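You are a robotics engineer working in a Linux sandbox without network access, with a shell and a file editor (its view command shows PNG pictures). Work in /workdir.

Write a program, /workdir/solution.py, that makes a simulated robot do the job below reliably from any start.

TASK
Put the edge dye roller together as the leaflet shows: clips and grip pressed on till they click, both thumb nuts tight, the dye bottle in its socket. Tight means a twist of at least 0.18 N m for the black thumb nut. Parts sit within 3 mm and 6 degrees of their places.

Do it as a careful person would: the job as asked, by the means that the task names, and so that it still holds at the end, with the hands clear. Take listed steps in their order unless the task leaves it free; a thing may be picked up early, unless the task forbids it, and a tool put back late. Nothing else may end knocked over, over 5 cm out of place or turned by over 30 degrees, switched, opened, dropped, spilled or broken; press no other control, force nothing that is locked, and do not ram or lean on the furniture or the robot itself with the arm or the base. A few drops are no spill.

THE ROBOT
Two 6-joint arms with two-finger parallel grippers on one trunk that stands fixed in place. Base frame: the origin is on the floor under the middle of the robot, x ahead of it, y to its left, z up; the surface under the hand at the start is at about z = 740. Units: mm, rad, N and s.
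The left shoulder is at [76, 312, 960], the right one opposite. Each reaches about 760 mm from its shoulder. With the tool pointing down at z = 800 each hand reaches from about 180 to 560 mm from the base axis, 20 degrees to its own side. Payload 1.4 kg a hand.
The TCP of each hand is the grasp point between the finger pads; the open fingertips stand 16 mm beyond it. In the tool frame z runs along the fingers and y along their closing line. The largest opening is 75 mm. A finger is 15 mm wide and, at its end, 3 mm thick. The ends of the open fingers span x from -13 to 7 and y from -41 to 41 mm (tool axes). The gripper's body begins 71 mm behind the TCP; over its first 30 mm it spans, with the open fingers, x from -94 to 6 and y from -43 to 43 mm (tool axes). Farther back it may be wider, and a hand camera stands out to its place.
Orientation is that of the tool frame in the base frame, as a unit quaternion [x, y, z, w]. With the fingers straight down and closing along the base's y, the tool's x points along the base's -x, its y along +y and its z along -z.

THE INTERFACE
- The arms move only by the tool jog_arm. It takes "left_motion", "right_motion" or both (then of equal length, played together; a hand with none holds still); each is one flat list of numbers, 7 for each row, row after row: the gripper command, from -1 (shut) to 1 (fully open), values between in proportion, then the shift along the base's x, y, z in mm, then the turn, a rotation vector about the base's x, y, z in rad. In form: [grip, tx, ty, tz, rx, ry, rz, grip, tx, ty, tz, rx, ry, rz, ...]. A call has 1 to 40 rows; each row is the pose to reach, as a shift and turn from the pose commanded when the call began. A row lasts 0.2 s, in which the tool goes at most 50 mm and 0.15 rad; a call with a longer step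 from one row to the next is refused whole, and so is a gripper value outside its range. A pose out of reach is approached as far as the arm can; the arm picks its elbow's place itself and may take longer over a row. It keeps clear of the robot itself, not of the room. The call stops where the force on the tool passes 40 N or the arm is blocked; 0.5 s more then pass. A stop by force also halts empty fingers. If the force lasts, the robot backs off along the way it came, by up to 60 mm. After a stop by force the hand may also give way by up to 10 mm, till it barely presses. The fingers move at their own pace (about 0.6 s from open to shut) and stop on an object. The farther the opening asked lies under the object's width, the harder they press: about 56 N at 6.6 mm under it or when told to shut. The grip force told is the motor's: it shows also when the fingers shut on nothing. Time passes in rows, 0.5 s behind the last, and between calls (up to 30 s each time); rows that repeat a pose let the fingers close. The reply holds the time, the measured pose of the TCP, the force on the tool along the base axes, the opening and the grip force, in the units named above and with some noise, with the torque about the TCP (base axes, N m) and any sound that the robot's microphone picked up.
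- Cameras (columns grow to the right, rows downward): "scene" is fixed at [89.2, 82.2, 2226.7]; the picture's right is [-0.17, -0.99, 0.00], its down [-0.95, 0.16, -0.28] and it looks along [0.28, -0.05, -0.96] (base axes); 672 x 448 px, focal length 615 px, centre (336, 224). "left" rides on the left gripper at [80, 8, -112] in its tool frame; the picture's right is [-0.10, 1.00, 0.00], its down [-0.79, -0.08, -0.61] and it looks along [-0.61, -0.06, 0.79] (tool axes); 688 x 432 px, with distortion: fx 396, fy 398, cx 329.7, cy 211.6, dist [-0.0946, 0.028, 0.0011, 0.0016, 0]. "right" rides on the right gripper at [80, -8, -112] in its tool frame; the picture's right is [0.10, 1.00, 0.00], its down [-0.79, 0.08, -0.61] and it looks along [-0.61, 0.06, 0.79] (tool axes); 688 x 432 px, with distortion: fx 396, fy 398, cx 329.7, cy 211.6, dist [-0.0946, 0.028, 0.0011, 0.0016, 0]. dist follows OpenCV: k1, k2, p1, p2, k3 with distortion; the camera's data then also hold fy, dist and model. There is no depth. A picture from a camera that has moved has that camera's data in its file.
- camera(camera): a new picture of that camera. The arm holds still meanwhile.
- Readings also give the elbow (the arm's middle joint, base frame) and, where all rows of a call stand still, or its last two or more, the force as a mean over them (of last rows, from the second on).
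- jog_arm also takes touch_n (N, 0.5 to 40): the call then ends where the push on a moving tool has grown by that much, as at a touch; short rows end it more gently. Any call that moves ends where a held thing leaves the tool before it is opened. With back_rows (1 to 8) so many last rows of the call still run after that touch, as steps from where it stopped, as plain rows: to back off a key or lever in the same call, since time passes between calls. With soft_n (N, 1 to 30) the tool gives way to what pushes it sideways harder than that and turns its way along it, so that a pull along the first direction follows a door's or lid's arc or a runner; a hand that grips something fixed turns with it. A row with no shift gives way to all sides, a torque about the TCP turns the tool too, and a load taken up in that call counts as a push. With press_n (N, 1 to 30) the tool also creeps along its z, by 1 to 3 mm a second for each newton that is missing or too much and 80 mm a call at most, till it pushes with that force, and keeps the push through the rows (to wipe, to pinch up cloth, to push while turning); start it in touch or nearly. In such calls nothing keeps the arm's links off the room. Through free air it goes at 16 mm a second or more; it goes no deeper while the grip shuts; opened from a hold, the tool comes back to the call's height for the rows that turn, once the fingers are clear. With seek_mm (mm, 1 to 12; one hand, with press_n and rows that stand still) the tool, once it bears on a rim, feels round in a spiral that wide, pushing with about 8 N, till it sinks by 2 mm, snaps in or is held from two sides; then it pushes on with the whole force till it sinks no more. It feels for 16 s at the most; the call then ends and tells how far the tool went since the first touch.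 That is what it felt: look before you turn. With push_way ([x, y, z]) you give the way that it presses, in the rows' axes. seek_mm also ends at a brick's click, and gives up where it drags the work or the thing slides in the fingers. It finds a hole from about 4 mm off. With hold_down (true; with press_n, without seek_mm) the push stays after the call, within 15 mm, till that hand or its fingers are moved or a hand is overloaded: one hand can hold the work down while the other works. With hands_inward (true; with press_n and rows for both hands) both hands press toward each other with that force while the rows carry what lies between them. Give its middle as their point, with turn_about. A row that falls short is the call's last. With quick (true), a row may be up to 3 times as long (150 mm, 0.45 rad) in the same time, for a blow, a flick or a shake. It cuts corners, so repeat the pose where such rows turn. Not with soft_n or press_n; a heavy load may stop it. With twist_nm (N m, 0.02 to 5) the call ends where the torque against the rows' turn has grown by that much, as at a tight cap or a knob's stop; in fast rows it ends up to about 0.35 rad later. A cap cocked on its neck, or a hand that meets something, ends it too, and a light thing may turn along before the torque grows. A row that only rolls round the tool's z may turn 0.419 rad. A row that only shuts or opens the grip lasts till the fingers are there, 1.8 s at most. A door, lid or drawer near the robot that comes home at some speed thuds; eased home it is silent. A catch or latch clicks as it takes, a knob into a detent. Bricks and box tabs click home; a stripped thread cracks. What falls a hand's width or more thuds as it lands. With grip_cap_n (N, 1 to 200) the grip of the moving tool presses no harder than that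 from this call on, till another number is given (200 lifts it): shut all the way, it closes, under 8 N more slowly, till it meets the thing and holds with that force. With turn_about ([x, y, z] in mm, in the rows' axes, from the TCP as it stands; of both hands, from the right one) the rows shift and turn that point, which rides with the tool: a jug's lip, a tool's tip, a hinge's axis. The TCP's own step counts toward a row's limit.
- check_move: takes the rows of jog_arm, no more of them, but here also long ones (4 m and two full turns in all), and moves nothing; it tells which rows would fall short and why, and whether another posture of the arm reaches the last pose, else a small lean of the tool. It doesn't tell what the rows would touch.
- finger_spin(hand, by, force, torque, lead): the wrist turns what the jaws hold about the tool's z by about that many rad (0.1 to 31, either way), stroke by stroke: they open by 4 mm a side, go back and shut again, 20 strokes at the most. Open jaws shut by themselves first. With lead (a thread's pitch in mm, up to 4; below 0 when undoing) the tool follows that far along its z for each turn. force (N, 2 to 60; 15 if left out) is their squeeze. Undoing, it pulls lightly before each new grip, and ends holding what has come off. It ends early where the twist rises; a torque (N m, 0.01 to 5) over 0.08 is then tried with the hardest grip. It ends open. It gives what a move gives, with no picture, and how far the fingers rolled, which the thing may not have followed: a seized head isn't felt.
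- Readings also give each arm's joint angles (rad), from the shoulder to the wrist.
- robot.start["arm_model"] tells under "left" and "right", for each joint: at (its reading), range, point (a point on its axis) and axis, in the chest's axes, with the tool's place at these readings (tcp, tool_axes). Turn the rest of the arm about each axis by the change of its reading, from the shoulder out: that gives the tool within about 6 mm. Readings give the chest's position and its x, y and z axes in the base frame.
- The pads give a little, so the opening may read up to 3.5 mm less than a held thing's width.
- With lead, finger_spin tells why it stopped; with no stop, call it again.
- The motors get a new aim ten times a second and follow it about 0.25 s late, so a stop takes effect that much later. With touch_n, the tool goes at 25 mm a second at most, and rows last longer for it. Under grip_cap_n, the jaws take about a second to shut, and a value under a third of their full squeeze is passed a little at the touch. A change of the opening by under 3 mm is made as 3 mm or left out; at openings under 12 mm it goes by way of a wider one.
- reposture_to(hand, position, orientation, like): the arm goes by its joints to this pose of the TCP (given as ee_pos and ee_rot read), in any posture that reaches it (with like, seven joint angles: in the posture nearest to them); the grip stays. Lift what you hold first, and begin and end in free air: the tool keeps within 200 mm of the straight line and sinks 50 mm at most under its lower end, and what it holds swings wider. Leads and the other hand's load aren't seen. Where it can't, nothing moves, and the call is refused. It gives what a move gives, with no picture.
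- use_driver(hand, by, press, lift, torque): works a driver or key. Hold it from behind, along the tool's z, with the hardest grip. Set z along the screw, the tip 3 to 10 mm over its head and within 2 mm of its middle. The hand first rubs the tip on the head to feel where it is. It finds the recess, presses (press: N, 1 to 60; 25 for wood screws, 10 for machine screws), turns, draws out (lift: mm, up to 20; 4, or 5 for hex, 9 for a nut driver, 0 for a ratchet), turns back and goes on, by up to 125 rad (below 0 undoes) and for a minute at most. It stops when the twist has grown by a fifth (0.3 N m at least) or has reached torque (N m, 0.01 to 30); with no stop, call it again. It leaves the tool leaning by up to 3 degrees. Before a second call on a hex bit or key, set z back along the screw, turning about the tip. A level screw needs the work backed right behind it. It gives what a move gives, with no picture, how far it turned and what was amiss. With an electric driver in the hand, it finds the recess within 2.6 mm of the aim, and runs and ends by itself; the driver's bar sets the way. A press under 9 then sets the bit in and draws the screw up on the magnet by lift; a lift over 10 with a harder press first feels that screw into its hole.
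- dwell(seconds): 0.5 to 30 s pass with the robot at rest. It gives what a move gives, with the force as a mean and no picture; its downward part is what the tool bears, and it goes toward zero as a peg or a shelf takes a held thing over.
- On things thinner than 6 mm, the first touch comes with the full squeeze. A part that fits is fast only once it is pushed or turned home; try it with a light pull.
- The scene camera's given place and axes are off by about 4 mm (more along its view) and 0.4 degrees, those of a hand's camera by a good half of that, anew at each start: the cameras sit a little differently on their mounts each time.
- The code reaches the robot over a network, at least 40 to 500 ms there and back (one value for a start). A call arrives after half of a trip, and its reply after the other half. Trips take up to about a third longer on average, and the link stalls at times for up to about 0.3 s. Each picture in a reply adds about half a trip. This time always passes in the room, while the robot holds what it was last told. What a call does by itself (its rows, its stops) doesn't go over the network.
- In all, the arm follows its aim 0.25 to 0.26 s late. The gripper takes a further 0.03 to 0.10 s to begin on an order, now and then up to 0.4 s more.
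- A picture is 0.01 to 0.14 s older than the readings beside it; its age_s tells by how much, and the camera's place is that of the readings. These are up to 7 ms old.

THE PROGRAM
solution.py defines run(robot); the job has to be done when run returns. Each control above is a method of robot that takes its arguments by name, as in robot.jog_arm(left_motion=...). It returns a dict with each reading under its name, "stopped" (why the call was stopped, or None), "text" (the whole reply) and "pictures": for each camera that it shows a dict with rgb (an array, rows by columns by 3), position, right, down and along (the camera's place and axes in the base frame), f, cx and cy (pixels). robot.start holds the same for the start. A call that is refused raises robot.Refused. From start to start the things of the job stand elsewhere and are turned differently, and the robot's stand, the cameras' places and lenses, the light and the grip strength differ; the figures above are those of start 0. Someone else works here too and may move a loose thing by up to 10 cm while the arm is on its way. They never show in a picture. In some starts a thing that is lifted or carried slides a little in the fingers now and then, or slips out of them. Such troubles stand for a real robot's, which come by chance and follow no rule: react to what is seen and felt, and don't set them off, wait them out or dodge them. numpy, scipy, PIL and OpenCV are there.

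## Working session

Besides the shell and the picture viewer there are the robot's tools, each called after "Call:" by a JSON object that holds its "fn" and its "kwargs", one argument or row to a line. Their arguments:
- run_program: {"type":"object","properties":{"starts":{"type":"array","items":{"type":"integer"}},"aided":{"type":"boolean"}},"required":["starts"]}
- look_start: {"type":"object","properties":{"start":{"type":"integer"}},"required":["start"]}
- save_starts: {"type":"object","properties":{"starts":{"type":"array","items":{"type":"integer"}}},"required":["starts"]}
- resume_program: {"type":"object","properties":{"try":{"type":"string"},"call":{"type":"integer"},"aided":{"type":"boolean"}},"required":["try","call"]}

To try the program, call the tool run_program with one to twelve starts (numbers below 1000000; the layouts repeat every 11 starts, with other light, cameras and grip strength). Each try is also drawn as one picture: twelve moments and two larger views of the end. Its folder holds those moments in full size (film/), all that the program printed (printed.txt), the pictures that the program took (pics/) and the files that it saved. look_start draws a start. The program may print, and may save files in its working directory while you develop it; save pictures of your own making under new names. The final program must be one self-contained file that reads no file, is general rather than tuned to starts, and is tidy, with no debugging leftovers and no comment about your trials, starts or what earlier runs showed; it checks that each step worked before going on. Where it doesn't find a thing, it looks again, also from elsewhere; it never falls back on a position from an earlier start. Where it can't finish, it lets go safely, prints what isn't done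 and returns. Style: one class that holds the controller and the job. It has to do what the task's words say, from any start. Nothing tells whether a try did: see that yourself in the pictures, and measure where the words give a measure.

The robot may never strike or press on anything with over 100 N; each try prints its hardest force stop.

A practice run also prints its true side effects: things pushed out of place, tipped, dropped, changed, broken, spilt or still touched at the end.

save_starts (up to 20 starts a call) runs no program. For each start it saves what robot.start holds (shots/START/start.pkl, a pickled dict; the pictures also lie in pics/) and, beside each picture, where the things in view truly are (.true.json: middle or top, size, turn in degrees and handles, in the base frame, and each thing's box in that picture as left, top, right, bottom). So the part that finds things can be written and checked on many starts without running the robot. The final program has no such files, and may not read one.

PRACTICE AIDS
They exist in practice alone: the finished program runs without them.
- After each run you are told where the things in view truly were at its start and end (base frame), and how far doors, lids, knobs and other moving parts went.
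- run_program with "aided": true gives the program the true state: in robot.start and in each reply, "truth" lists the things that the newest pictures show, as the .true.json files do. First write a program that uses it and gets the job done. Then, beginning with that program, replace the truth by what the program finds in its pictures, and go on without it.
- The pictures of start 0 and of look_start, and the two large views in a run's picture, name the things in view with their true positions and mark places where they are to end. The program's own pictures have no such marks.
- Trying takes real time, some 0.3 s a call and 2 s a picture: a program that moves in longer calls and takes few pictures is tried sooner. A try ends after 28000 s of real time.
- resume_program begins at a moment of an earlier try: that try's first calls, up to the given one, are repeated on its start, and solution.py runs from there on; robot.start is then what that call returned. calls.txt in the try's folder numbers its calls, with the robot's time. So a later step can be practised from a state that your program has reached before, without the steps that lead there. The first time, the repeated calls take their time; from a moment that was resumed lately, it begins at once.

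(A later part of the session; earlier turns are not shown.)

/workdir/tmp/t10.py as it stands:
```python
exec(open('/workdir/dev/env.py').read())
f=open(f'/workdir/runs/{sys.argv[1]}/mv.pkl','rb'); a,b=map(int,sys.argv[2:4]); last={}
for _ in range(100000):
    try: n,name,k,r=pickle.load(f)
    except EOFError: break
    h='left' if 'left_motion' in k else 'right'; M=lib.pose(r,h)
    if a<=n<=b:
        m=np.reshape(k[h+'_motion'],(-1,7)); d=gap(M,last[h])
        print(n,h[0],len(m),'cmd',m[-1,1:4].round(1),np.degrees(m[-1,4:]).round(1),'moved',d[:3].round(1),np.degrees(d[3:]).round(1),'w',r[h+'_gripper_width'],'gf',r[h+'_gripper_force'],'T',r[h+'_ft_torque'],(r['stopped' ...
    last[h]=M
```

Call:
{"fn": "run_program", "kwargs": {
  "starts": [110,111,112,113,114,115,116,117,118,119,120]
}}

```text
start 110: the program ran to its end; ended at 1964 s after 911 calls; force stops 0; side effects: none; picture: runs/015_start110/film.png
truly, at the start (base frame, mm): dye trough middle [550.0, 440.0, 759.0], turned 3.0 degrees; small dye bottle middle [471.0, 356.0, 797.0], turned 77.0 degrees; bearing cheek middle [480.0, 293.0, 772.0], turned -100.0 degrees; bearing cheek middle [470.0, 233.0, 772.0], turned -100.0 degrees; black wiper bar middle [562.0, 238.0, 761.0], turned -100.0 degrees; brass roller middle [497.0, -286.0, 781.0], turned -180.0 degrees; steel work plate middle [547.0, -423.0, 763.0], turned -90.0 degrees; blue guide fence middle [548.0, -497.0, 771.0], turned -90.0 degrees; red bearing clip middle [428.0, 35.0, 747.0], turned 153.0 degrees; red bearing clip middle [653.0, 175.0, 747.0], turned -17.0 degrees; black turning grip middle [586.0, -241.0, 765.0], turned -90.0 degrees; black thumb nut middle [352.0, -235.0, 752.0], turned -77.0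 degrees; black thumb nut middle [682.0, -122.0, 752.0], turned -34.0 degrees; roller rest middle [547.0, -372.0, 762.0], turned -90.0 degrees; roller parts board middle [505.0, 263.0, 750.0], turned -100.0 degrees
truly, at the end (base frame, mm): dye trough middle [534.0, -49.0, 766.0], turned -90.0 degrees; small dye bottle middle [563.0, 29.0, 801.0], turned 62.0 degrees; bearing cheek middle [533.0, -86.0, 775.0], turned -90.0 degrees; bearing cheek middle [533.0, -14.0, 775.0], turned -90.0 degrees; black wiper bar middle [559.0, -49.0, 794.0], turned -90.0 degrees; brass roller middle [526.0, -58.0, 788.0], turned -180.0 degrees; steel work plate middle [534.0, -39.0, 811.0], turned -90.0 degrees; blue guide fence middle [533.0, -23.0, 823.0], turned -90.0 degrees; red bearing clip middle [525.0, -13.0, 800.0], turned -90.0 degrees; red bearing clip middle [525.0, -87.0, 800.0], turned 89.0 degrees; black turning grip middle [526.0, -109.0, 788.0], turned 174.0 degrees; black thumb nut middle [463.0, -22.0, 830.0], turned -55.0 degrees; black thumb nut middle [603.0, -22.0, 830.0], turned -64.0 degrees
While trying to fit the wiper: the wiper does not seem to sit.
While trying to tighten the nut: the nut has come off its stud.
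While trying to tighten the nut: the nut does not get tight.

start 111: the program ran to its end; ended at 1940 s after 871 calls; force stops 0; side effects: none; picture: runs/015_start111/film.png
truly, at the start (base frame, mm): dye trough middle [259.0, 140.0, 754.0], turned -148.0 degrees; small dye bottle middle [390.0, -31.0, 756.0], turned -178.0 degrees; bearing cheek middle [548.0, 149.0, 772.0], turned -105.0 degrees; bearing cheek middle [533.0, 91.0, 772.0], turned -105.0 degrees; black wiper bar middle [625.0, 87.0, 761.0], turned -105.0 degrees; brass roller middle [427.0, -437.0, 781.0], turned 166.0 degrees; steel work plate middle [442.0, -582.0, 763.0], turned -104.0 degrees; blue guide fence middle [425.0, -654.0, 771.0], turned -104.0 degrees; red bearing clip middle [446.0, -318.0, 747.0], turned 143.0 degrees; red bearing clip middle [655.0, 43.0, 747.0], turned 115.0 degrees; black turning grip middle [524.0, -415.0, 765.0], turned -104.0 degrees; black thumb nut middle [344.0, -206.0, 752.0], turned -35.0 degrees; black thumb nut middle [667.0, -337.0, 752.0], turned -46.0 degrees; roller rest middle [454.0, -533.0, 762.0], turned -104.0 degrees
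truly, at the end (base frame, mm): dye trough middle [482.0, -200.0, 766.0], turned 90.0 degrees; small dye bottle middle [514.0, -122.0, 801.0], turned 157.0 degrees; bearing cheek middle [483.0, -236.0, 775.0], turned -90.0 degrees; bearing cheek middle [483.0, -164.0, 775.0], turned -90.0 degrees; black wiper bar middle [509.0, -199.0, 794.0], turned 90.0 degrees; brass roller middle [475.0, -208.0, 788.0], turned 180.0 degrees; steel work plate middle [483.0, -189.0, 811.0], turned -90.0 degrees; blue guide fence middle [482.0, -174.0, 823.0], turned -91.0 degrees; red bearing clip middle [475.0, -236.0, 800.0], turned 90.0 degrees; red bearing clip middle [475.0, -163.0, 800.0], turned -89.0 degrees; black turning grip middle [475.0, -258.0, 788.0], turned 168.0 degrees; black thumb nut middle [413.0, -172.0, 830.0], turned 121.0 degrees; black thumb nut middle [553.0, -172.0, 830.0], turned -87.0 degrees; roller rest middle [455.0, -533.0, 762.0], turned -104.0 degrees
While trying to fit the trough: the trough has slipped out.
While trying to tighten the nut: the nut does not get tight.
While trying to tighten the nut: the nut does not get tight.
While trying to tighten the nut: the nut has come off its stud.

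start 112: the program ran to its end; ended at 1498 s after 692 calls; force stops 0; side effects: none; picture: runs/015_start112/film.png
truly, at the start (base frame, mm): dye trough middle [398.0, 382.0, 763.0], turned 158.0 degrees; small dye bottle middle [503.0, 533.0, 756.0], turned 19.0 degrees; bearing cheek middle [473.0, 322.0, 772.0], turned -71.0 degrees; bearing cheek middle [492.0, 265.0, 772.0], turned -71.0 degrees; black wiper bar middle [571.0, 313.0, 761.0], turned -71.0 degrees; brass roller middle [534.0, -246.0, 781.0], turned 158.0 degrees; steel work plate middle [529.0, -392.0, 763.0], turned -112.0 degrees; blue guide fence middle [501.0, -461.0, 771.0], turned -112.0 degrees; red bearing clip middle [660.0, -21.0, 747.0], turned 33.0 degrees; red bearing clip middle [526.0, -1.0, 759.0], turned 98.0 degrees; black turning grip middle [634.0, -238.0, 765.0], turned -112.0 degrees; black thumb nut middle [362.0, -116.0, 752.0], turned -31.0 degrees; black thumb nut middle [364.0, -20.0, 752.0], turned 111.0 degrees; roller parts board middle [510.0, 308.0, 750.0], turned -71.0 degrees; roller rest middle [548.0, -344.0, 762.0], turned -112.0 degrees
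truly, at the end (base frame, mm): dye trough middle [532.0, 1.0, 766.0], turned 90.0 degrees; small dye bottle middle [564.0, 78.0, 801.0], turned -42.0 degrees; bearing cheek middle [533.0, -36.0, 775.0], turned -90.0 degrees; bearing cheek middle [533.0, 37.0, 775.0], turned -90.0 degrees; black wiper bar middle [559.0, 0.0, 794.0], turned -89.0 degrees; brass roller middle [525.0, -9.0, 788.0], turned 179.0 degrees; steel work plate middle [534.0, 12.0, 811.0], turned -90.0 degrees; blue guide fence middle [533.0, 27.0, 823.0], turned -90.0 degrees; red bearing clip middle [525.0, -37.0, 800.0], turned -90.0 degrees; red bearing clip middle [525.0, 37.0, 800.0], turned 90.0 degrees; black turning grip middle [525.0, -59.0, 788.0], turned 0.0 degrees; black thumb nut middle [603.0, 28.0, 830.0], turned -5.0 degrees; black thumb nut middle [463.0, 28.0, 830.0], turned 136.0 degrees

start 113: the program ran to its end; ended at 746 s after 359 calls; force stops 0; side effects: none; picture: runs/015_start113/film.png
truly, at the start (base frame, mm): dye trough middle [500.0, 471.0, 754.0], turned -37.0 degrees; small dye bottle middle [734.0, 278.0, 789.0], turned -108.0 degrees; bearing cheek middle [529.0, 266.0, 772.0], turned -92.0 degrees; bearing cheek middle [527.0, 206.0, 772.0], turned -92.0 degrees; black wiper bar middle [617.0, 222.0, 761.0], turned -92.0 degrees; brass roller middle [417.0, -236.0, 781.0], turned 171.0 degrees; steel work plate middle [444.0, -379.0, 763.0], turned -99.0 degrees; blue guide fence middle [432.0, -452.0, 771.0], turned -99.0 degrees; red bearing clip middle [662.0, 180.0, 747.0], turned -27.0 degrees; red bearing clip middle [428.0, 284.0, 747.0], turned 176.0 degrees; black turning grip middle [512.0, -205.0, 765.0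], turned -99.0 degrees; black thumb nut middle [585.0, -581.0, 752.0], turned -7.0 degrees; black thumb nut middle [703.0, -226.0, 752.0], turned -65.0 degrees; roller rest middle [452.0, -328.0, 762.0], turned -99.0 degrees; roller parts board middle [558.0, 240.0, 750.0], turned -92.0 degrees
truly, at the end (base frame, mm): dye trough middle [533.0, -49.0, 766.0], turned -90.0 degrees; small dye bottle middle [734.0, 278.0, 789.0], turned -108.0 degrees; bearing cheek middle [533.0, -86.0, 775.0], turned -90.0 degrees; bearing cheek middle [533.0, -13.0, 775.0], turned -90.0 degrees; black wiper bar middle [559.0, -51.0, 794.0], turned -90.0 degrees; brass roller middle [525.0, -58.0, 788.0], turned -180.0 degrees; steel work plate middle [444.0, -379.0, 763.0], turned -99.0 degrees; blue guide fence middle [432.0, -452.0, 771.0], turned -99.0 degrees; red bearing clip middle [716.0, 112.0, 747.0], turned -26.0 degrees; red bearing clip middle [525.0, -86.0, 800.0], turned 90.0 degrees; black turning grip middle [511.0, -205.0, 765.0], turned -119.0 degrees; black thumb nut middle [585.0, -581.0, 752.0], turned -7.0 degrees; black thumb nut middle [703.0, -226.0, 752.0], turned -65.0 degrees
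While trying to fit the wiper: the wiper does not seem to sit.
While trying to centre the wiper: the wiper is not in the middle.
While trying to fit the clip: the clip is not where it was.
While trying to fit the clip: the clip cannot be brought to its place.
While trying to fit the clip: the clip cannot be brought to its place.
While trying to fit the clip: the clip cannot be brought to its place.
While trying to fit the clip: the clip cannot be brought to its place.
While trying to fit the clip: the clip cannot be brought to its place.
While trying to fit the clip: the clip cannot be brought to its place.
While trying to fit the clip: the clip cannot be brought to its place.
Could not fit the clip. Not done: clip, grip, plate, fence, nut, bottle.

start 114: the program ran to its end; ended at 985 s after 408 calls; force stops 1, the hardest at 58 N; side effects: none; picture: runs/015_start114/film.png
truly, at the start (base frame, mm): dye trough middle [701.0, 373.0, 754.0], turned -147.0 degrees; small dye bottle middle [656.0, 231.0, 789.0], turned 147.0 degrees; bearing cheek middle [467.0, 266.0, 772.0], turned -94.0 degrees; bearing cheek middle [463.0, 206.0, 772.0], turned -94.0 degrees; black wiper bar middle [554.0, 220.0, 761.0], turned -94.0 degrees; brass roller middle [380.0, -271.0, 781.0], turned 173.0 degrees; steel work plate middle [413.0, -413.0, 763.0], turned -97.0 degrees; blue guide fence middle [404.0, -487.0, 771.0], turned -97.0 degrees; red bearing clip middle [576.0, 418.0, 747.0], turned -70.0 degrees; red bearing clip middle [406.0, 68.0, 747.0], turned 77.0 degrees; black turning grip middle [474.0, -237.0, 765.0], turned -97.0 degrees; black thumb nut middle [379.0, -62.0, 752.0], turned 152.0 degrees; black thumb nut middle [404.0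, -159.0, 752.0], turned -92.0 degrees; roller rest middle [419.0, -362.0, 762.0], turned -97.0 degrees; roller parts board middle [495.0, 239.0, 750.0], turned -94.0 degrees
truly, at the end (base frame, mm): dye trough middle [533.0, -49.0, 766.0], turned 89.0 degrees; small dye bottle middle [656.0, 231.0, 789.0], turned 147.0 degrees; bearing cheek middle [533.0, -86.0, 775.0], turned -90.0 degrees; bearing cheek middle [533.0, -13.0, 775.0], turned -90.0 degrees; black wiper bar middle [571.0, 219.0, 751.0], turned -42.0 degrees; brass roller middle [524.0, -58.0, 788.0], turned 180.0 degrees; steel work plate middle [412.0, -413.0, 763.0], turned -97.0 degrees; blue guide fence middle [404.0, -487.0, 771.0], turned -97.0 degrees; red bearing clip middle [576.0, 418.0, 747.0], turned -70.0 degrees; red bearing clip middle [406.0, 68.0, 747.0], turned 77.0 degrees; black turning grip middle [473.0, -237.0, 765.0], turned -113.0 degrees; black thumb nut middle [378.0, -63.0, 752.0], turned 151.0 degrees; black thumb nut middle [404.0, -159.0, 752.0], turned -92.0 degrees
While trying to fit the wiper: the wiper lies badly in the fingers.
While trying to find the wiper: no wiper can be found.
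While trying to fit the wiper: the wiper cannot be brought to its place.
While trying to fit the wiper: the wiper cannot be brought to its place.
While trying to fit the wiper: the wiper cannot be brought to its place.
While trying to fit the wiper: the wiper cannot be brought to its place.
While trying to fit the wiper: the wiper cannot be brought to its place.
While trying to fit the wiper: the wiper cannot be brought to its place.
While trying to fit the wiper: the wiper cannot be brought to its place.
Could not fit the wiper. Not done: wiper, clip, grip, plate, fence, nut, bottle.

start 115: the program ran to its end; ended at 1723 s after 799 calls; force stops 0; side effects: none; picture: runs/015_start115/film.png
truly, at the start (base frame, mm): dye trough middle [546.0, 399.0, 763.0], turned -47.0 degrees; small dye bottle middle [756.0, 382.0, 789.0], turned -171.0 degrees; bearing cheek middle [503.0, 292.0, 772.0], turned -91.0 degrees; bearing cheek middle [502.0, 232.0, 772.0], turned -91.0 degrees; black wiper bar middle [592.0, 251.0, 761.0], turned -91.0 degrees; brass roller middle [505.0, -296.0, 781.0], turned 159.0 degrees; steel work plate middle [502.0, -442.0, 763.0], turned -111.0 degrees; blue guide fence middle [475.0, -511.0, 771.0], turned -111.0 degrees; red bearing clip middle [407.0, 247.0, 747.0], turned 120.0 degrees; red bearing clip middle [669.0, -50.0, 747.0], turned 153.0 degrees; black turning grip middle [605.0, -287.0, 765.0], turned -111.0 degrees; black thumb nut middle [662.0, 104.0, 752.0], turned -11.0 degrees; black thumb nut middle [387.0, -67.0, 752.0], turned 148.0 degrees; roller parts board middle [533.0, 267.0, 750.0], turned -91.0 degrees; roller rest middle [520.0, -394.0, 762.0], turned -111.0 degrees
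truly, at the end (base frame, mm): dye trough middle [533.0, -49.0, 766.0], turned -90.0 degrees; small dye bottle middle [562.0, 29.0, 801.0], turned 144.0 degrees; bearing cheek middle [533.0, -87.0, 775.0], turned -90.0 degrees; bearing cheek middle [533.0, -13.0, 775.0], turned -90.0 degrees; black wiper bar middle [558.0, -51.0, 794.0], turned -90.0 degrees; brass roller middle [525.0, -59.0, 788.0], turned 178.0 degrees; steel work plate middle [534.0, -38.0, 811.0], turned -90.0 degrees; blue guide fence middle [534.0, -24.0, 823.0], turned -90.0 degrees; red bearing clip middle [525.0, -12.0, 800.0], turned 91.0 degrees; red bearing clip middle [525.0, -87.0, 800.0], turned 90.0 degrees; black turning grip middle [524.0, -109.0, 788.0], turned 151.0 degrees; black thumb nut middle [603.0, -22.0, 830.0], turned -77.0 degrees; black thumb nut middle [463.0, -22.0, 830.0], turned 52.0 degrees
While trying to fit the plate: the plate has slipped out.
While trying to tighten the nut: the nut does not get tight.

start 116: the program ran to its end; ended at 1375 s after 734 calls; force stops 0; side effects: none; picture: runs/015_start116/film.png
truly, at the start (base frame, mm): dye trough middle [652.0, 233.0, 754.0], turned -86.0 degrees; small dye bottle middle [470.0, 131.0, 768.0], turned 14.0 degrees; bearing cheek middle [398.0, 354.0, 772.0], turned -80.0 degrees; bearing cheek middle [409.0, 295.0, 772.0], turned -80.0 degrees; black wiper bar middle [494.0, 330.0, 761.0], turned -80.0 degrees; brass roller middle [416.0, -182.0, 781.0], turned 152.0 degrees; steel work plate middle [396.0, -326.0, 763.0], turned -118.0 degrees; blue guide fence middle [361.0, -392.0, 771.0], turned -118.0 degrees; red bearing clip middle [426.0, 52.0, 747.0], turned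 -35.0 degrees; red bearing clip middle [424.0, 232.0, 756.0], turned 30.0 degrees; black turning grip middle [516.0, -184.0, 765.0], turned -118.0 degrees; black thumb nut middle [682.0, 114.0, 752.0], turned -48.0 degrees; black thumb nut middle [654.0, -62.0, 752.0], turned -104.0 degrees; roller parts board middle [432.0, 334.0, 750.0], turned -80.0 degrees; roller rest middle [419.0, -281.0, 762.0], turned -118.0 degrees
truly, at the end (base frame, mm): dye trough middle [533.0, 50.0, 766.0], turned -90.0 degrees; small dye bottle middle [294.0, 89.0, 756.0], turned 0.0 degrees; bearing cheek middle [533.0, 13.0, 775.0], turned -90.0 degrees; bearing cheek middle [533.0, 86.0, 775.0], turned -90.0 degrees; black wiper bar middle [560.0, 52.0, 794.0], turned -90.0 degrees; brass roller middle [526.0, 42.0, 788.0], turned -179.0 degrees; steel work plate middle [395.0, -326.0, 763.0], turned -118.0 degrees; blue guide fence middle [360.0, -392.0, 771.0], turned -118.0 degrees; red bearing clip middle [426.0, 52.0, 747.0], turned -35.0 degrees; red bearing clip middle [424.0, 232.0, 756.0], turned 30.0 degrees; black turning grip middle [515.0, -184.0, 765.0], turned -144.0 degrees; black thumb nut middle [682.0, 114.0, 752.0], turned -48.0 degrees; black thumb nut middle [654.0, -62.0, 752.0], turned -104.0 degrees
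While trying to centre the wiper: the wiper is not in the middle.
While trying to centre the wiper: the wiper is not in the middle.
While trying to centre the wiper: the wiper is not in the middle.
While trying to centre the wiper: the wiper is not in the middle.
While trying to centre the wiper: the wiper is not in the middle.
While trying to centre the wiper: the wiper is not in the middle.
While trying to centre the wiper: the wiper is not in the middle.
While trying to centre the wiper: the wiper is not in the middle.
Could not centre the wiper. Not done: wiper, clip, grip, plate, fence, nut, bottle.

start 117: the program ran to its end; ended at 1890 s after 822 calls; force stops 0; side effects: none; picture: runs/015_start117/film.png
truly, at the start (base frame, mm): dye trough middle [440.0, 486.0, 763.0], turned -166.0 degrees; small dye bottle middle [707.0, 416.0, 789.0], turned -98.0 degrees; bearing cheek middle [489.0, 373.0, 772.0], turned -92.0 degrees; bearing cheek middle [486.0, 313.0, 772.0], turned -92.0 degrees; black wiper bar middle [577.0, 329.0, 761.0], turned -92.0 degrees; brass roller middle [430.0, -175.0, 781.0], turned -176.0 degrees; steel work plate middle [489.0, -308.0, 763.0], turned -86.0 degrees; blue guide fence middle [494.0, -383.0, 771.0], turned -86.0 degrees; red bearing clip middle [503.0, 173.0, 747.0], turned -104.0 degrees; red bearing clip middle [630.0, 168.0, 747.0], turned 48.0 degrees; black turning grip middle [517.0, -124.0, 765.0], turned -86.0 degrees; black thumb nut middle [530.0, -494.0, 752.0], turned -33.0 degrees; black thumb nut middle [735.0, -214.0, 752.0], turned 127.0 degrees; roller rest middle [485.0, -258.0, 762.0], turned -86.0 degrees; roller parts board middle [518.0, 347.0, 750.0], turned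 -92.0 degrees
truly, at the end (base frame, mm): dye trough middle [582.0, 49.0, 766.0], turned 90.0 degrees; small dye bottle middle [612.0, 129.0, 801.0], turned -158.0 degrees; bearing cheek middle [583.0, 86.0, 775.0], turned -90.0 degrees; bearing cheek middle [583.0, 14.0, 775.0], turned -90.0 degrees; black wiper bar middle [609.0, 49.0, 794.0], turned -90.0 degrees; brass roller middle [574.0, 42.0, 788.0], turned 179.0 degrees; steel work plate middle [583.0, 61.0, 811.0], turned -90.0 degrees; blue guide fence middle [584.0, 77.0, 823.0], turned -90.0 degrees; red bearing clip middle [575.0, 86.0, 800.0], turned -91.0 degrees; red bearing clip middle [575.0, 14.0, 800.0], turned 89.0 degrees; black turning grip middle [574.0, -9.0, 788.0], turned -1.0 degrees; black thumb nut middle [513.0, 78.0, 830.0], turned 32.0 degrees; black thumb nut middle [653.0, 78.0, 830.0], turned -156.0 degrees
While trying to fit the trough: the trough does not seem to sit.
While trying to tighten the nut: the nut has come off its stud.

start 118: the program ran to its end; ended at 1803 s after 734 calls; force stops 0; side effects: none; picture: runs/015_start118/film.png
truly, at the start (base frame, mm): dye trough middle [364.0, 333.0, 763.0], turned 103.0 degrees; small dye bottle middle [673.0, 212.0, 789.0], turned 105.0 degrees; bearing cheek middle [447.0, 252.0, 772.0], turned -75.0 degrees; bearing cheek middle [463.0, 194.0, 772.0], turned -75.0 degrees; black wiper bar middle [544.0, 237.0, 761.0], turned -75.0 degrees; brass roller middle [409.0, -231.0, 781.0], turned 167.0 degrees; steel work plate middle [425.0, -376.0, 763.0], turned -103.0 degrees; blue guide fence middle [407.0, -448.0, 771.0], turned -103.0 degrees; red bearing clip middle [418.0, 8.0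, 747.0], turned -54.0 degrees; red bearing clip middle [552.0, 435.0, 747.0], turned 111.0 degrees; black turning grip middle [506.0, -208.0, 765.0], turned -103.0 degrees; black thumb nut middle [650.0, -57.0, 752.0], turned 107.0 degrees; black thumb nut middle [616.0, -237.0, 752.0], turned -159.0 degrees; roller rest middle [437.0, -326.0, 762.0], turned -103.0 degrees; roller parts board middle [482.0, 236.0, 750.0], turned -75.0 degrees
truly, at the end (base frame, mm): dye trough middle [533.0, -49.0, 766.0], turned 90.0 degrees; small dye bottle middle [563.0, 28.0, 801.0], turned 60.0 degrees; bearing cheek middle [533.0, -87.0, 775.0], turned -90.0 degrees; bearing cheek middle [533.0, -14.0, 775.0], turned -90.0 degrees; black wiper bar middle [559.0, -51.0, 794.0], turned -90.0 degrees; brass roller middle [525.0, -59.0, 788.0], turned -180.0 degrees; steel work plate middle [534.0, -39.0, 811.0], turned -90.0 degrees; blue guide fence middle [532.0, -23.0, 823.0], turned -90.0 degrees; red bearing clip middle [525.0, -87.0, 800.0], turned -89.0 degrees; red bearing clip middle [525.0, -14.0, 800.0], turned 90.0 degrees; black turning grip middle [526.0, -109.0, 788.0], turned 173.0 degrees; black thumb nut middle [603.0, -22.0, 830.0], turned 19.0 degrees; black thumb nut middle [463.0, -22.0, 830.0], turned -144.0 degrees

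start 119: the program ran to its end; ended at 2627 s after 1090 calls; force stops 0; side effects: er nut is still touched; picture: runs/015_start119/film.png
truly, at the start (base frame, mm): dye trough middle [348.0, 356.0, 754.0], turned 119.0 degrees; small dye bottle middle [547.0, 551.0, 789.0], turned -63.0 degrees; bearing cheek middle [508.0, 375.0, 772.0], turned -90.0 degrees; bearing cheek middle [508.0, 315.0, 772.0], turned -90.0 degrees; black wiper bar middle [598.0, 335.0, 761.0], turned -90.0 degrees; brass roller middle [435.0, -165.0, 781.0], turned -179.0 degrees; steel work plate middle [488.0, -300.0, 763.0], turned -89.0 degrees; blue guide fence middle [489.0, -375.0, 771.0], turned -89.0 degrees; red bearing clip middle [432.0, 280.0, 747.0], turned 169.0 degrees; red bearing clip middle [667.0, 241.0, 747.0], turned -138.0 degrees; black turning grip middle [524.0, -118.0, 765.0], turned -89.0 degrees; black thumb nut middle [351.0, -14.0, 752.0], turned 19.0 degrees; black thumb nut middle [690.0, -75.0, 752.0], turned -8.0 degrees; roller rest middle [487.0, -249.0, 762.0], turned -89.0 degrees; roller parts board middle [538.0, 350.0, 750.0], turned -90.0 degrees
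truly, at the end (base frame, mm): dye trough middle [532.0, 51.0, 766.0], turned 90.0 degrees; small dye bottle middle [547.0, 551.0, 789.0], turned -63.0 degrees; bearing cheek middle [533.0, 14.0, 775.0], turned -90.0 degrees; black wiper bar middle [559.0, 50.0, 794.0], turned -90.0 degrees; brass roller middle [524.0, 42.0, 788.0], turned 180.0 degrees; steel work plate middle [534.0, 62.0, 811.0], turned -90.0 degrees; blue guide fence middle [533.0, 77.0, 823.0], turned -90.0 degrees; black turning grip middle [524.0, -9.0, 788.0], turned 7.0 degrees; black thumb nut middle [603.0, 78.0, 830.0], turned 72.0 degrees; leaflet middle [872.0, 166.0, 873.0], turned -95.0 degrees; roller parts board middle [538.0, 350.0, 750.0], turned -90.0 degrees; roller rest middle [487.0, -249.0, 762.0], turned -89.0 degrees
While trying to fit the trough: the trough is not where it was.
While trying to fit the clip: the clip is not where it was.
While trying to tighten the nut: the nut does not get tight.
While trying to tighten the nut: the nut does not get tight.
While trying to tighten the nut: the nut does not get tight.
While trying to tighten the nut: the nut does not get tight.
            ^^^^^^^^^^^^^^^^^^^^^^^^^^^^^^^^^^^^^^^^^^^^^^^^^^^^^^^^^^^^
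  File "/workdir/src/e_job.py", line 164, in send
    reply = self.robot.jog_arm(**{arm.name + '_motion': motion}, **options)
  File "<string>", line 18, in f
           ~~~~~~~~~~~~^^
    nap()
    ~~~^^
       ~~~~~~~~~~~~~^^^^^^^^^^^^^^^^^^^^
  File "/workdir/dev/lib.py", line 5, in h
    def h(*a): raise SystemExit('WATCHDOG')
               ^^^^^^^^^^^^^^^^^^^^^^^^^^^^
SystemExit: WATCHDOG

start 120: the program ran to its end; ended at 2257 s after 1014 calls; force stops 0; side effects: none; picture: runs/015_start120/film.png
truly, at the start (base frame, mm): dye trough middle [670.0, 349.0, 754.0], turned -100.0 degrees; small dye bottle middle [319.0, 294.0, 789.0], turned -51.0 degrees; bearing cheek middle [463.0, 554.0, 772.0], turned -86.0 degrees; bearing cheek middle [466.0, 495.0, 772.0], turned -86.0 degrees; black wiper bar middle [555.0, 520.0, 761.0], turned -86.0 degrees; brass roller middle [530.0, -15.0, 781.0], turned 157.0 degrees; steel work plate middle [522.0, -161.0, 763.0], turned -113.0 degrees; blue guide fence middle [493.0, -229.0, 771.0], turned -113.0 degrees; red bearing clip middle [384.0, 602.0, 747.0], turned 66.0 degrees; red bearing clip middle [423.0, 368.0, 748.0], turned 51.0 degrees; black turning grip middle [630.0, -9.0, 765.0], turned -113.0 degrees; black thumb nut middle [661.0, -49.0, 761.0], turned 64.0 degrees; black thumb nut middle [591.0, 104.0, 752.0], turned 33.0 degrees; roller rest middle [542.0, -114.0, 762.0], turned -113.0 degrees; roller parts board middle [494.0, 531.0, 750.0], turned -86.0 degrees
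truly, at the end (base frame, mm): small dye bottle middle [513.0, 278.0, 801.0], turned 113.0 degrees; bearing cheek middle [483.0, 236.0, 775.0], turned -90.0 degrees; bearing cheek middle [483.0, 163.0, 775.0], turned -90.0 degrees; black wiper bar middle [509.0, 201.0, 794.0], turned -90.0 degrees; brass roller middle [475.0, 192.0, 788.0], turned -179.0 degrees; steel work plate middle [484.0, 212.0, 811.0], turned -90.0 degrees; blue guide fence middle [483.0, 227.0, 823.0], turned -90.0 degrees; red bearing clip middle [475.0, 237.0, 800.0], turned 89.0 degrees; red bearing clip middle [475.0, 163.0, 800.0], turned 89.0 degrees; black turning grip middle [476.0, 141.0, 788.0], turned 1.0 degrees; black thumb nut middle [553.0, 228.0, 830.0], turned -6.0 degrees; black thumb nut middle [413.0, 228.0, 830.0], turned -67.0 degrees; roller parts board middle [494.0, 531.0, 750.0], turned -86.0 degrees
While trying to tighten the nut: the nut does not get tight.
While trying to tighten the nut: the nut does not get tight.
While trying to tighten the nut: the nut does not get tight.
```

```bash
cd /workdir; for s in 110 111 112 115 117 118 119 120; do echo "# $s"; grep -E '\] (twist|== tighten|LOST nut|tight nut|strokes)' runs/015_start$s/log.txt | sed -E 's/^\[([0-9]+) [0-9]+s\]/\1/; s/twist ([0-9]+) \[ *[-0-9.]+ +[-0-9.]+ +([-0-9.]+) *\] ([0-9.]+)/\1:\2/; s/nut [01] \(.*\)\(.*\)//' | awk '{printf "%s | ", $0} END{print ""}' | sed -E 's/\| [0-9]+ ([0-9]+:)/\1/g' | cut -c1-1100; done
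```

```text
# 110
513 == tighten the nut | 513 strokes  right 315 195 7.5 750:0.28 1000:0.29 1250:0.29 750:0.21 1000:0.32 1250:0.3 750:0.26 1000:0.31 1250:0.3 | 565 LOST nut has come off its stud | 572 == tighten the nut | 572 strokes  right 315 195 7.5 750:0.38 1000:0.56 | 588 tight  0.0 0.66 | 630 == tighten the nut | 630 strokes  right 255 90 45.0 750:0.18 1000:0.24 1250:0.31 750:0.2 1000:0.18 1250:0.32 750:0.24 1000:0.24 1250:0.22 750:0.19 1000:0.27 1250:0.27 750:0.2 1000:0.15 1250:0.29 750:0.2 1000:0.25 1250:0.33 750:0.19 1000:0.22 1250:0.27 750:0.25 1000:0.25 1250:0.37 750:0.16 1000:0.27 1250:0.29 750:0.18 1000:0.31 1250:0.23 750:0.2 1000:0.26 1250:0.27 750:0.19 1000:0.25 1250:0.33 750:0.07 1000:0.29 1250:0.29 750:0.08 1000:0.17 1250:0.37 750:0.2 1000:0.23 1250:0.31 750:0.1 1000:0.29 1250:0.29 | 779 LOST nut does not get tight | 786 == tighten the nut | 786 strokes  right 255 90 45.0 750:0.24 1000:0.26 1250:0.26 750:0.16 1000:0.15 1250:0.28 750:0.26 1000:0.27 1250:0.3 750:0.12 1000:0.28 1250:0.37 750:-0.01 1000:0.12 1250:0.27 750:-0.06 1000:0.22 1250:0.3 750:0.2 1000:0.27 1250:0.29 750:0.22 1000
# 111
529 == tighten the nut | 529 strokes  right 300 195 0.0 750:0.24 1000:0.19 1250:0.21 750:0.27 1000:0.38 1250:0.31 750:0.2 1000:0.28 1250:0.24 750:0.3 1000:0.37 1250:0.34 750:0.14 1000:0.3 1250:0.19 750:0.22 1000:0.27 1250:0.3 750:0.16 1000:0.13 1250:0.24 | 598 LOST nut does not get tight | 605 == tighten the nut | 605 strokes  right 300 195 0.0 750:0.26 1000:0.31 1250:0.23 750:0.31 1000:0.27 1250:0.28 750:0.27 1000:0.22 1250:0.12 750:0.23 1000:0.18 1250:0.04 750:0.3 1000:0.27 1250:0.38 750:0.25 1000:0.29 1250:0.39 750:0.21 1000:0.33 1250:0.35 750:0.33 1000:0.36 1250:0.44 750:0.31 1000:0.46 | 663 tight  0.0 0.65 | 695 == tighten the nut | 695 strokes  right 285 180 15.0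 750:0.19 1000:0.18 1250:0.23 750:0.26 1000:0.25 1250:0.2 750:0.34 1000:0.23 1250:0.19 750:0.25 1000:0.35 1250:0.31 750:0.21 1000:0.23 1250:0.37 750:0.3 1000:0.34 1250:0.42 750:0.19 1000:0.26 1250:0.28 750:0.11 1000:0.13 1250:0.39 | 776 LOST nut does not get tight | 783 == tighten the nut | 783 strokes  right 285 180 15.0 750:0.15 1000:0.25 1250:0.33 750:0.2 1000:0.29 1250:0.31 750:0.24 1000:0.37 1250:0.24 | 816 LOST nu
# 112
445 == tighten the nut | 445 strokes  left 240 195 7.5 750:0.29 1000:0.44 1250:0.37 750:0.35 1000:0.43 1250:0.46 | 493 tight  2199.6 0.59 | 524 == tighten the nut | 524 strokes  left 195 75 45.0 750:0.14 1000:0.19 1250:0.24 750:0.21 1000:0.21 1250:0.32 750:0.19 1000:0.14 1250:0.24 750:0.18 1000:0.23 1250:0.24 750:0.21 1000:0.23 1250:0.27 750:0.2 1000:0.23 1250:0.38 750:0.19 1000:0.23 1250:0.31 750:0.18 1000:0.21 1250:0.32 750:0.19 1000:0.33 1250:0.34 750:0.06 1000:0.15 1250:0.1 750:0.07 1000:0.15 1250:0.48 | 658 tight  2242.5 0.61 | 
# 115
412 == tighten the nut | 412 strokes  right 285 150 22.5 750:0.22 1000:0.31 1250:0.22 750:0.23 1000:0.28 1250:0.29 750:0.22 1000:0.34 1250:0.4 750:0.42 1000:0.29 1250:0.43 750:0.36 1000:0.29 1250:0.44 750:0.27 1000:0.44 1250:0.45 750:0.22 1000:0.44 1250:0.38 750:0.42 1000:0.29 1250:0.33 750:0.35 1000:0.4 1250:0.41 750:0.2 1000:0.29 1250:0.24 | 503 LOST nut does not get tight | 510 == tighten the nut | 510 strokes  right 285 150 22.5 750:0.29 1000:0.36 1250:0.37 750:0.25 1000:0.38 1250:0.38 750:0.18 1000:0.3 1250:0.34 750:0.28 1000:0.33 1250:0.38 750:0.31 1000:0.28 1250:0.44 750:0.24 1000:0.36 1250:0.39 750:0.16 1000:0.07 1250:0.32 750:0.3 1000:0.46 | 563 tight  28.95 0.69 | 597 == tighten the nut | 597 strokes  right 240 75 45.0 750:0.2 1000:0.19 1250:0.33 750:0.19 1000:0.22 1250:0.21 750:0.18 1000:0.22 1250:0.32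 750:0.2 1000:0.25 1250:0.29 750:0.2 1000:0.26 1250:0.31 750:0.28 1000:0.33 1250:0.4 750:0.33 1000:0.26 1250:0.13 750:0.33 1000:0.33 1250:0.4 750:0.2 1000:0.43 1250:0.34 750:0.23 1000:0.31 1250:0.39 750:0.29 1000:0.38 1250:0.43 750:0.28 1000:0.26 1250:0.33 750:0.18 1000:0.38 
# 117
387 == tighten the nut | 387 strokes  left 225 150 22.5 750:0.26 1000:0.18 1250:0.2 750:0.2 1000:0.32 1250:0.32 750:0.32 1000:0.37 1250:0.34 750:0.3 1000:0.34 1250:0.46 | 453 tight  2192.11 0.58 | 520 == tighten the nut | 520 strokes  left 195 75 45.0 | 588 LOST nut has come off its stud | 599 == tighten the nut | 599 strokes  left 195 75 45.0 750:0.19 1000:0.22 1250:0.22 750:0.17 1000:0.16 1250:0.31 750:0.21 1000:0.26 1250:0.35 750:0.16 1000:0.21 1250:0.3 750:0.22 1000:0.26 1250:0.32 750:0.2 1000:0.18 1250:0.25 750:0.21 1000:0.28 1250:0.37 750:0.28 1000:0.38 1250:0.38 750:0.39 1000:0.35 1250:0.36 750:0.28 1000:0.33 1250:0.34 750:0.15 1000:0.27 1250:0.34 750:0.16 1000:0.15 1250:0.3 750:0.28 1000:0.33 1250:0.38 750:0.23 1000:0.2 1250:0.34 750:0.29 1000:0.4 1250:0.32 750:0.07 1000:0.17 1250:0.2 750:0.28 1000:0.23 1250:0.34 750:0.2 1000:0.17 1250:0.39 750:0.22 1000:0.21 1250:0.3 750:0.12 1000:0.31 1250:0.36 750:0.16 1000:0.2 1250:0.28 750:0.34 1000:0.19 1250:0.26 750:0. 1000:0.24 1250:0.39 750:0.08 1000:0.31 1250:0.28 750:0.21 1000:0.37 1250:0.31 750:0.16 1000:0.25 1250:0.36 750:0.11 10
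# 118
498 == tighten the nut | 498 strokes  right 315 195 7.5 750:0.32 1000:0.35 1250:0.37 750:0.39 1000:0.4 1250:0.31 750:0.35 1000:0.41 1250:0.35 750:0.53 | 555 tight  2191.8 0.6 | 597 == tighten the nut | 597 strokes  right 240 75 37.5 750:0.22 1000:0.18 1250:0.26 750:0.17 1000:0.12 1250:0.18 750:0.27 1000:0.27 1250:0.19 750:0.19 1000:0.28 1250:0.31 750:0.39 1000:0.42 1250:0.5 | 700 tight  2185.0 0.69 | 
# 119
517 == tighten the nut | 517 strokes  left 240 195 0.0 750:0.27 1000:0.27 1250:0.35 750:0.37 1000:0.37 1250:0.45 750:0.3 1000:0.42 1250:0.41 750:0.34 1000:0.35 1250:0.32 750:0.35 1000:0.33 1250:0.33 750:0.26 1000:0.33 1250:0.38 750:0.16 1000:0.25 1250:0.19 | 586 LOST nut does not get tight | 593 == tighten the nut | 593 strokes  left 240 195 0.0 750:0.2 1000:0.36 1250:0.31 750:0.32 1000:0.32 1250:0.41 750:0.05 1000:0.11 1250:0.31 750:0.17 1000:0.25 1250:0.06 750:0.21 1000:0.29 1250:0.28 750:0.14 1000:0.17 1250:0.1 750:0.31 1000:0.24 1250:0.43 750:0.12 1000:0.07 1250:0.08 750:0.15 1000:0.09 1250:0.3 750:0.1 1000:0.14 1250:0.2 750:0.05 1000:0.06 1250:0.11 750:0.25 1000:0.29 1250:0.32 750:0.07 1000:0.06 1250:0.28 750:0.08 1000:0.1 1250:0.25 750:0.05 1000:0.26 1250:0.27 750:0.16 1000:0.02 1250:0.12 750:0.17 1000:0.31 1250:0.28 750:0.02 1000:0.22 1250:0.14 | 702 LOST nut does not get tight | 709 == tighten the nut | 709 strokes  left 240 195 0.0 750:0.3 1000:0.27 1250:0.41 750:0.25 1000:0.39 1250:0.43 750:0.32 1000:0.07 1250:0.03 750:0.18 1000:0.18 1250:0. 750:0.16 1000:0.13 1250:0.21 750
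# 120
427 == tighten the nut | 427 strokes  left 270 195 7.5 750:0.22 1000:0.26 1250:0.32 750:0.2 1000:0.31 1250:0.31 750:0.34 1000:0.33 1250:0.35 750:0.35 1000:0.43 1250:0.39 750:0.31 1000:0.53 | 492 tight  2217.8 0.56 | 587 == tighten the nut | 587 strokes  left 255 165 15.0 750:0.2 1000:0.17 1250:0.24 750:0.23 1000:0.2 1250:0.33 750:0.25 1000:0.35 1250:0.37 750:0.19 1000:0.24 1250:0.35 750:0.26 1000:0.32 1250:0.38 750:0.17 1000:0.34 1250:0.45 750:0.22 1000:0.32 1250:0.33 750:0.24 1000:0.33 1250:0.3 | 667 LOST nut does not get tight | 674 == tighten the nut | 674 strokes  left 255 165 15.0 750:0.21 1000:0.3 1250:0.43 750:0.27 1000:0.32 1250:0.25 750:0.22 1000:0.29 1250:0.3 750:0.25 1000:0.29 1250:0.28 750:0.16 1000:0.26 1250:0.41 750:0.19 1000:0.27 1250:0.37 750:0.22 1000:0.2 1250:0.34 750:0.22 1000:0.2 1250:0.32 750:0.29 1000:0.28 1250:0.42 750:0.09 1000:0.27 1250:0.33 750:0.26 1000:0.3 1250:0.4 750:0.18 1000:0.34 1250:0.34 750:0.2 1000:0.4 1250:0.34 750:0.18 1000:0.24 1250:0.29 750:0.23 1000:0.3 1250:0.35 750:0.24 1000:0.38 1250:0.42 750:0.34 1000:0.43 1250:0.4 750:0.17 1000:0.35 1250:
```

```bash
cd /workdir; grep -E '\] (stroke|twist)' runs/015_start111/log.txt | sed -n 11,16p | cut -c1-170;  timeout 60 python3 tmp/t10.py 015_start111 563 582 | cut -c1-200; echo;  timeout 60 python3 tmp/t10.py 015_start110 556 566 | cut -c1-200; grep -c crack runs/015_start1*/log.txt
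```

```text
[558 1222s] stroke nut 0 (0.4 -0.4 2.2)(0.4 -0.1 -0.0) 9 True 1947.4 [ 0.15 -0.24  0.03] [0.1 0.  0.8] [-0.7  2.3 -1.8]
[560 1238s] stroke nut 0 (0.4 -0.4 1.7)(0.4 -0.1 -0.0) 10 True 2142.4 [ 0.26 -0.17  0.04] [ 1.7 -0.2  0.8] [-0.6  2.2 -1.4]
[562 1248s] stroke nut 0 (0.4 -0.4 1.2)(0.4 -0.1 -0.0) 11 False 2197.0 [-0.06 -0.21 -0.06] [ 0.1  1.7 -0.1] [-1.5 -2.  -1.5]
[563 1250s] twist 750 [-0.03  0.22  0.24] 26.2
[564 1252s] twist 1000 [-0.01  0.21  0.19] 26.2
[565 1255s] twist 1250 [0.06 0.36 0.21] 26.2
563 r 9 cmd [-2.7 -2.1 -2.5] [ 0.   0.4 -4.9] moved [ 0.  -0.5 -0.2] [ 0.2 -0.  -2.1] w 26.2 gf 55.3 T [-0.03, 0.22, 0.24]   1249.9
564 r 9 cmd [-0.6 -0.6  0. ] [-0.   0.  -1.6] moved [-0.3 -0.1  0. ] [ 0.1 -0.1 -1.4] w 26.2 gf 55.1 T [-0.01, 0.21, 0.19]   1252.3
565 r 9 cmd [-0.5 -0.6  0. ] [-0.   0.  -1.6] moved [-0.1  0.   0.1] [ 0.4 -0.3 -1.5] w 26.2 gf 54.8 T [0.06, 0.36, 0.21]   1254.7
566 r 10 cmd [5.  6.6 4.6] [ 0.4 -2.5 61.2] moved [1.  2.8 0.4] [-0.3 -1.3 58.4] w 37.4 gf 0.0 T [-0.01, 0.01, -0.05]   1257.7
567 r 28 cmd [-1.8 -4.2 -0.6] [ -1.9  -5.7 164.9] moved [ 0.9  0.1 -0.1] [ 0.  -0.1 -4.3] w 26.2 gf 54.5 T [0.04, -0.1, -0.24] stopped in r  1259.3
568 r 9 cmd [-3.6 -5.2 -2.8] [-0.1  0.7 -4.9] moved [-0.3 -1.6 -0.4] [ 0.2 -0.1 -0.9] w 26.2 gf 54.7 T [-0.08, 0.12, 0.27]   1261.8
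569 r 9 cmd [-0.6 -1.6  0. ] [-0.   0.  -1.6] moved [ 0.1 -0.2  0. ] [ 0.1 -0.  -1.3] w 26.2 gf 55.0 T [0.03, -0.38, 0.38]   1264.2
570 r 9 cmd [-0.6 -1.5  0. ] [-0.   0.  -1.6] moved [ 0.  -0.2  0. ] [ 0.1 -0.  -1. ] w 26.2 gf 55.3 T [-0.03, 0.1, 0.31]   1266.6
571 r 4 cmd [4.5 9.3 4.5] [ 0.2 -1.3 12. ] moved [-1.2  3.8 -0.4] [-0.4  0.1  8.3] w 37.4 gf 0.0 T [0.01, -0.04, -0.03]   1268.2
573 r 28 cmd [-1.8 -4.4 -0.7] [ -2.   -5.7 165. ] moved [ 0.8 -0.5  0.4] [ 0.1 -0.  -0.4] w 26.6 gf 55.2 T [0.01, 0.01, -0.03] stopped in r  1269.9
574 r 9 cmd [-3.6 -5.5 -2.8] [-0.1  0.7 -4.9] moved [-0.1 -1.  -0.5] [ 0.3 -0.1 -2.3] w 26.2 gf 54.8 T [-0.21, 0.31, 0.2]   1272.3
575 r 9 cmd [-0.5 -1.6  0.1] [-0.   0.1 -1.6] moved [ 0.1 -0.1  0.2] [ 0.2 -0.1 -1.4] w 26.2 gf 54.5 T [-0.01, -0.15, 0.28]   1274.8
576 r 9 cmd [-0.6 -1.6  0. ] [-0.   0.  -1.6] moved [-0.1 -0.3 -0.3] [ 0.3  0.  -1. ] w 26.2 gf 54.1 T [-0.39, 0.42, 0.24]   1277.2
577 r 2 cmd [4.9 8.3 4.8] [ 0.1 -1.2  7.4] moved [-0.1 -0.6  0.2] [-0.7  0.1  3.8] w 37.4 gf 0.1 T [0.0, 0.0, -0.03]   1278.5
578 r 28 cmd [-1.8 -4.2 -0.4] [ -2.   -5.7 164.9] moved [ 1.7 -0.9  0.2] [-0.1 -0.1 -4.3] w 26.2 gf 54.9 T [0.0, -0.2, -0.3] stopped in r  1280.1
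579 r 9 cmd [-3.7 -5.3 -2.8] [-0.1  0.7 -4.9] moved [-0.7 -0.8 -0.7] [ 0.1 -0.  -0.9] w 26.2 gf 55.5 T [-0.13, 0.32, 0.3]   1282.5
580 r 9 cmd [-0.6 -1.6  0. ] [-0.   0.  -1.6] moved [ 0.1 -0.5 -0.2] [ 0.   0.  -0.8] w 26.2 gf 55.2 T [-0.05, 0.1, 0.37]   1284.9
581 r 9 cmd [-0.6 -1.6  0. ] [-0.   0.  -1.6] moved [ 0.1 -0.4  0.2] [ 0.3  0.  -1.4] w 26.2 gf 55.1 T [-0.37, 0.32, 0.34]   1287.3
582 r 4 cmd [ 3.6 10.9  5.1] [ 0.2 -0.9 12.5] moved [-1.4  4.7  0.4] [-0.4  0.3  9. ] w 37.1 gf 0.0 T [0.03, -0.02, -0.03]   1288.9

556 r 9 cmd [ 0.2 -2.1 -0. ] [-0.1  0.1 -1.6] moved [0.5 0.1 0.2] [ 0.3  0.1 -1.1] w 26.4 gf 55.9 T [-0.27, 0.34, 0.32]   1181.5
557 r 9 cmd [ 0.1 -2.1 -0. ] [-0.1  0.1 -1.6] moved [-0.5 -0.9 -0.4] [ 0.   0.2 -1.4] w 26.4 gf 55.9 T [-0.17, 0.13, 0.3]   1183.9
558 r 3 cmd [-0.1 14.   8.1] [ 0.9 -1.7  9.5] moved [-1.2  3.8  0. ] [-0.3 -0.3  5.8] w 37.2 gf 0.1 T [0.02, -0.03, -0.02]   1185.3
560 r 28 cmd [-6.5 -2.8 -4.9] [ -7.3  -5.5 164.9] moved [ 0.4 -0.5  1.2] [-0.1 -0.3 -4.3] w 26.4 gf 56.2 T [0.06, -0.1, -0.15] stopped in r  1187.2
561 r 9 cmd [-0.8 -7.7 -5. ] [-0.6  1.1 -4.7] moved [ 0.6 -2.3 -0.7] [-0.1  0.2 -1. ] w 26.4 gf 56.2 T [0.27, -0.3, 0.26]   1189.6
562 r 9 cmd [ 0.3 -2.2  0. ] [-0.1  0.1 -1.6] moved [ 0.2 -0.3  0. ] [ 0.2 -0.  -1.1] w 26.4 gf 56.2 T [0.07, -0.17, 0.31]   1192.0
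563 r 9 cmd [ 0.3 -2.2  0. ] [-0.1  0.1 -1.6] moved [ 0.3 -0.4  0.4] [ 0.1  0.1 -1.1] w 26.4 gf 55.8 T [-0.38, 0.33, 0.3]   1194.3
564 r 4 cmd [-0.5 14.   7.5] [ 1.  -1.4 11.4] moved [-0.2  1.  -0.5] [ 0.1 -0.1  0.1] w 37.2 gf 0.0 T [0.01, -0.03, -0.02]   1195.7
565 r 28 cmd [-6.4  0.2 -1. ] [ -7.3  -5.7 171.3] moved [  9.5 -15.9  -1.4] [-13.3  -4.7 176.9] w 0.0 gf 40.1 T [0.0, -0.05, -0.03] stopped in r  1202.6
566 r 10 cmd [ 0.4 -0.2 34.3] [0.  0.1 0.1] moved [-2.3  0.5 31.7] [0.2 0.9 0.4] w 0.0 gf 40.0 T [-0.02, -0.05, -0.03]   1205.2
runs/015_start110/log.txt:0
runs/015_start111/log.txt:0
runs/015_start112/log.txt:0
runs/015_start113/log.txt:0
runs/015_start114/log.txt:0
runs/015_start115/log.txt:0
runs/015_start116/log.txt:0
runs/015_start117/log.txt:0
runs/015_start118/log.txt:0
runs/015_start119/log.txt:0
runs/015_start120/log.txt:0
```

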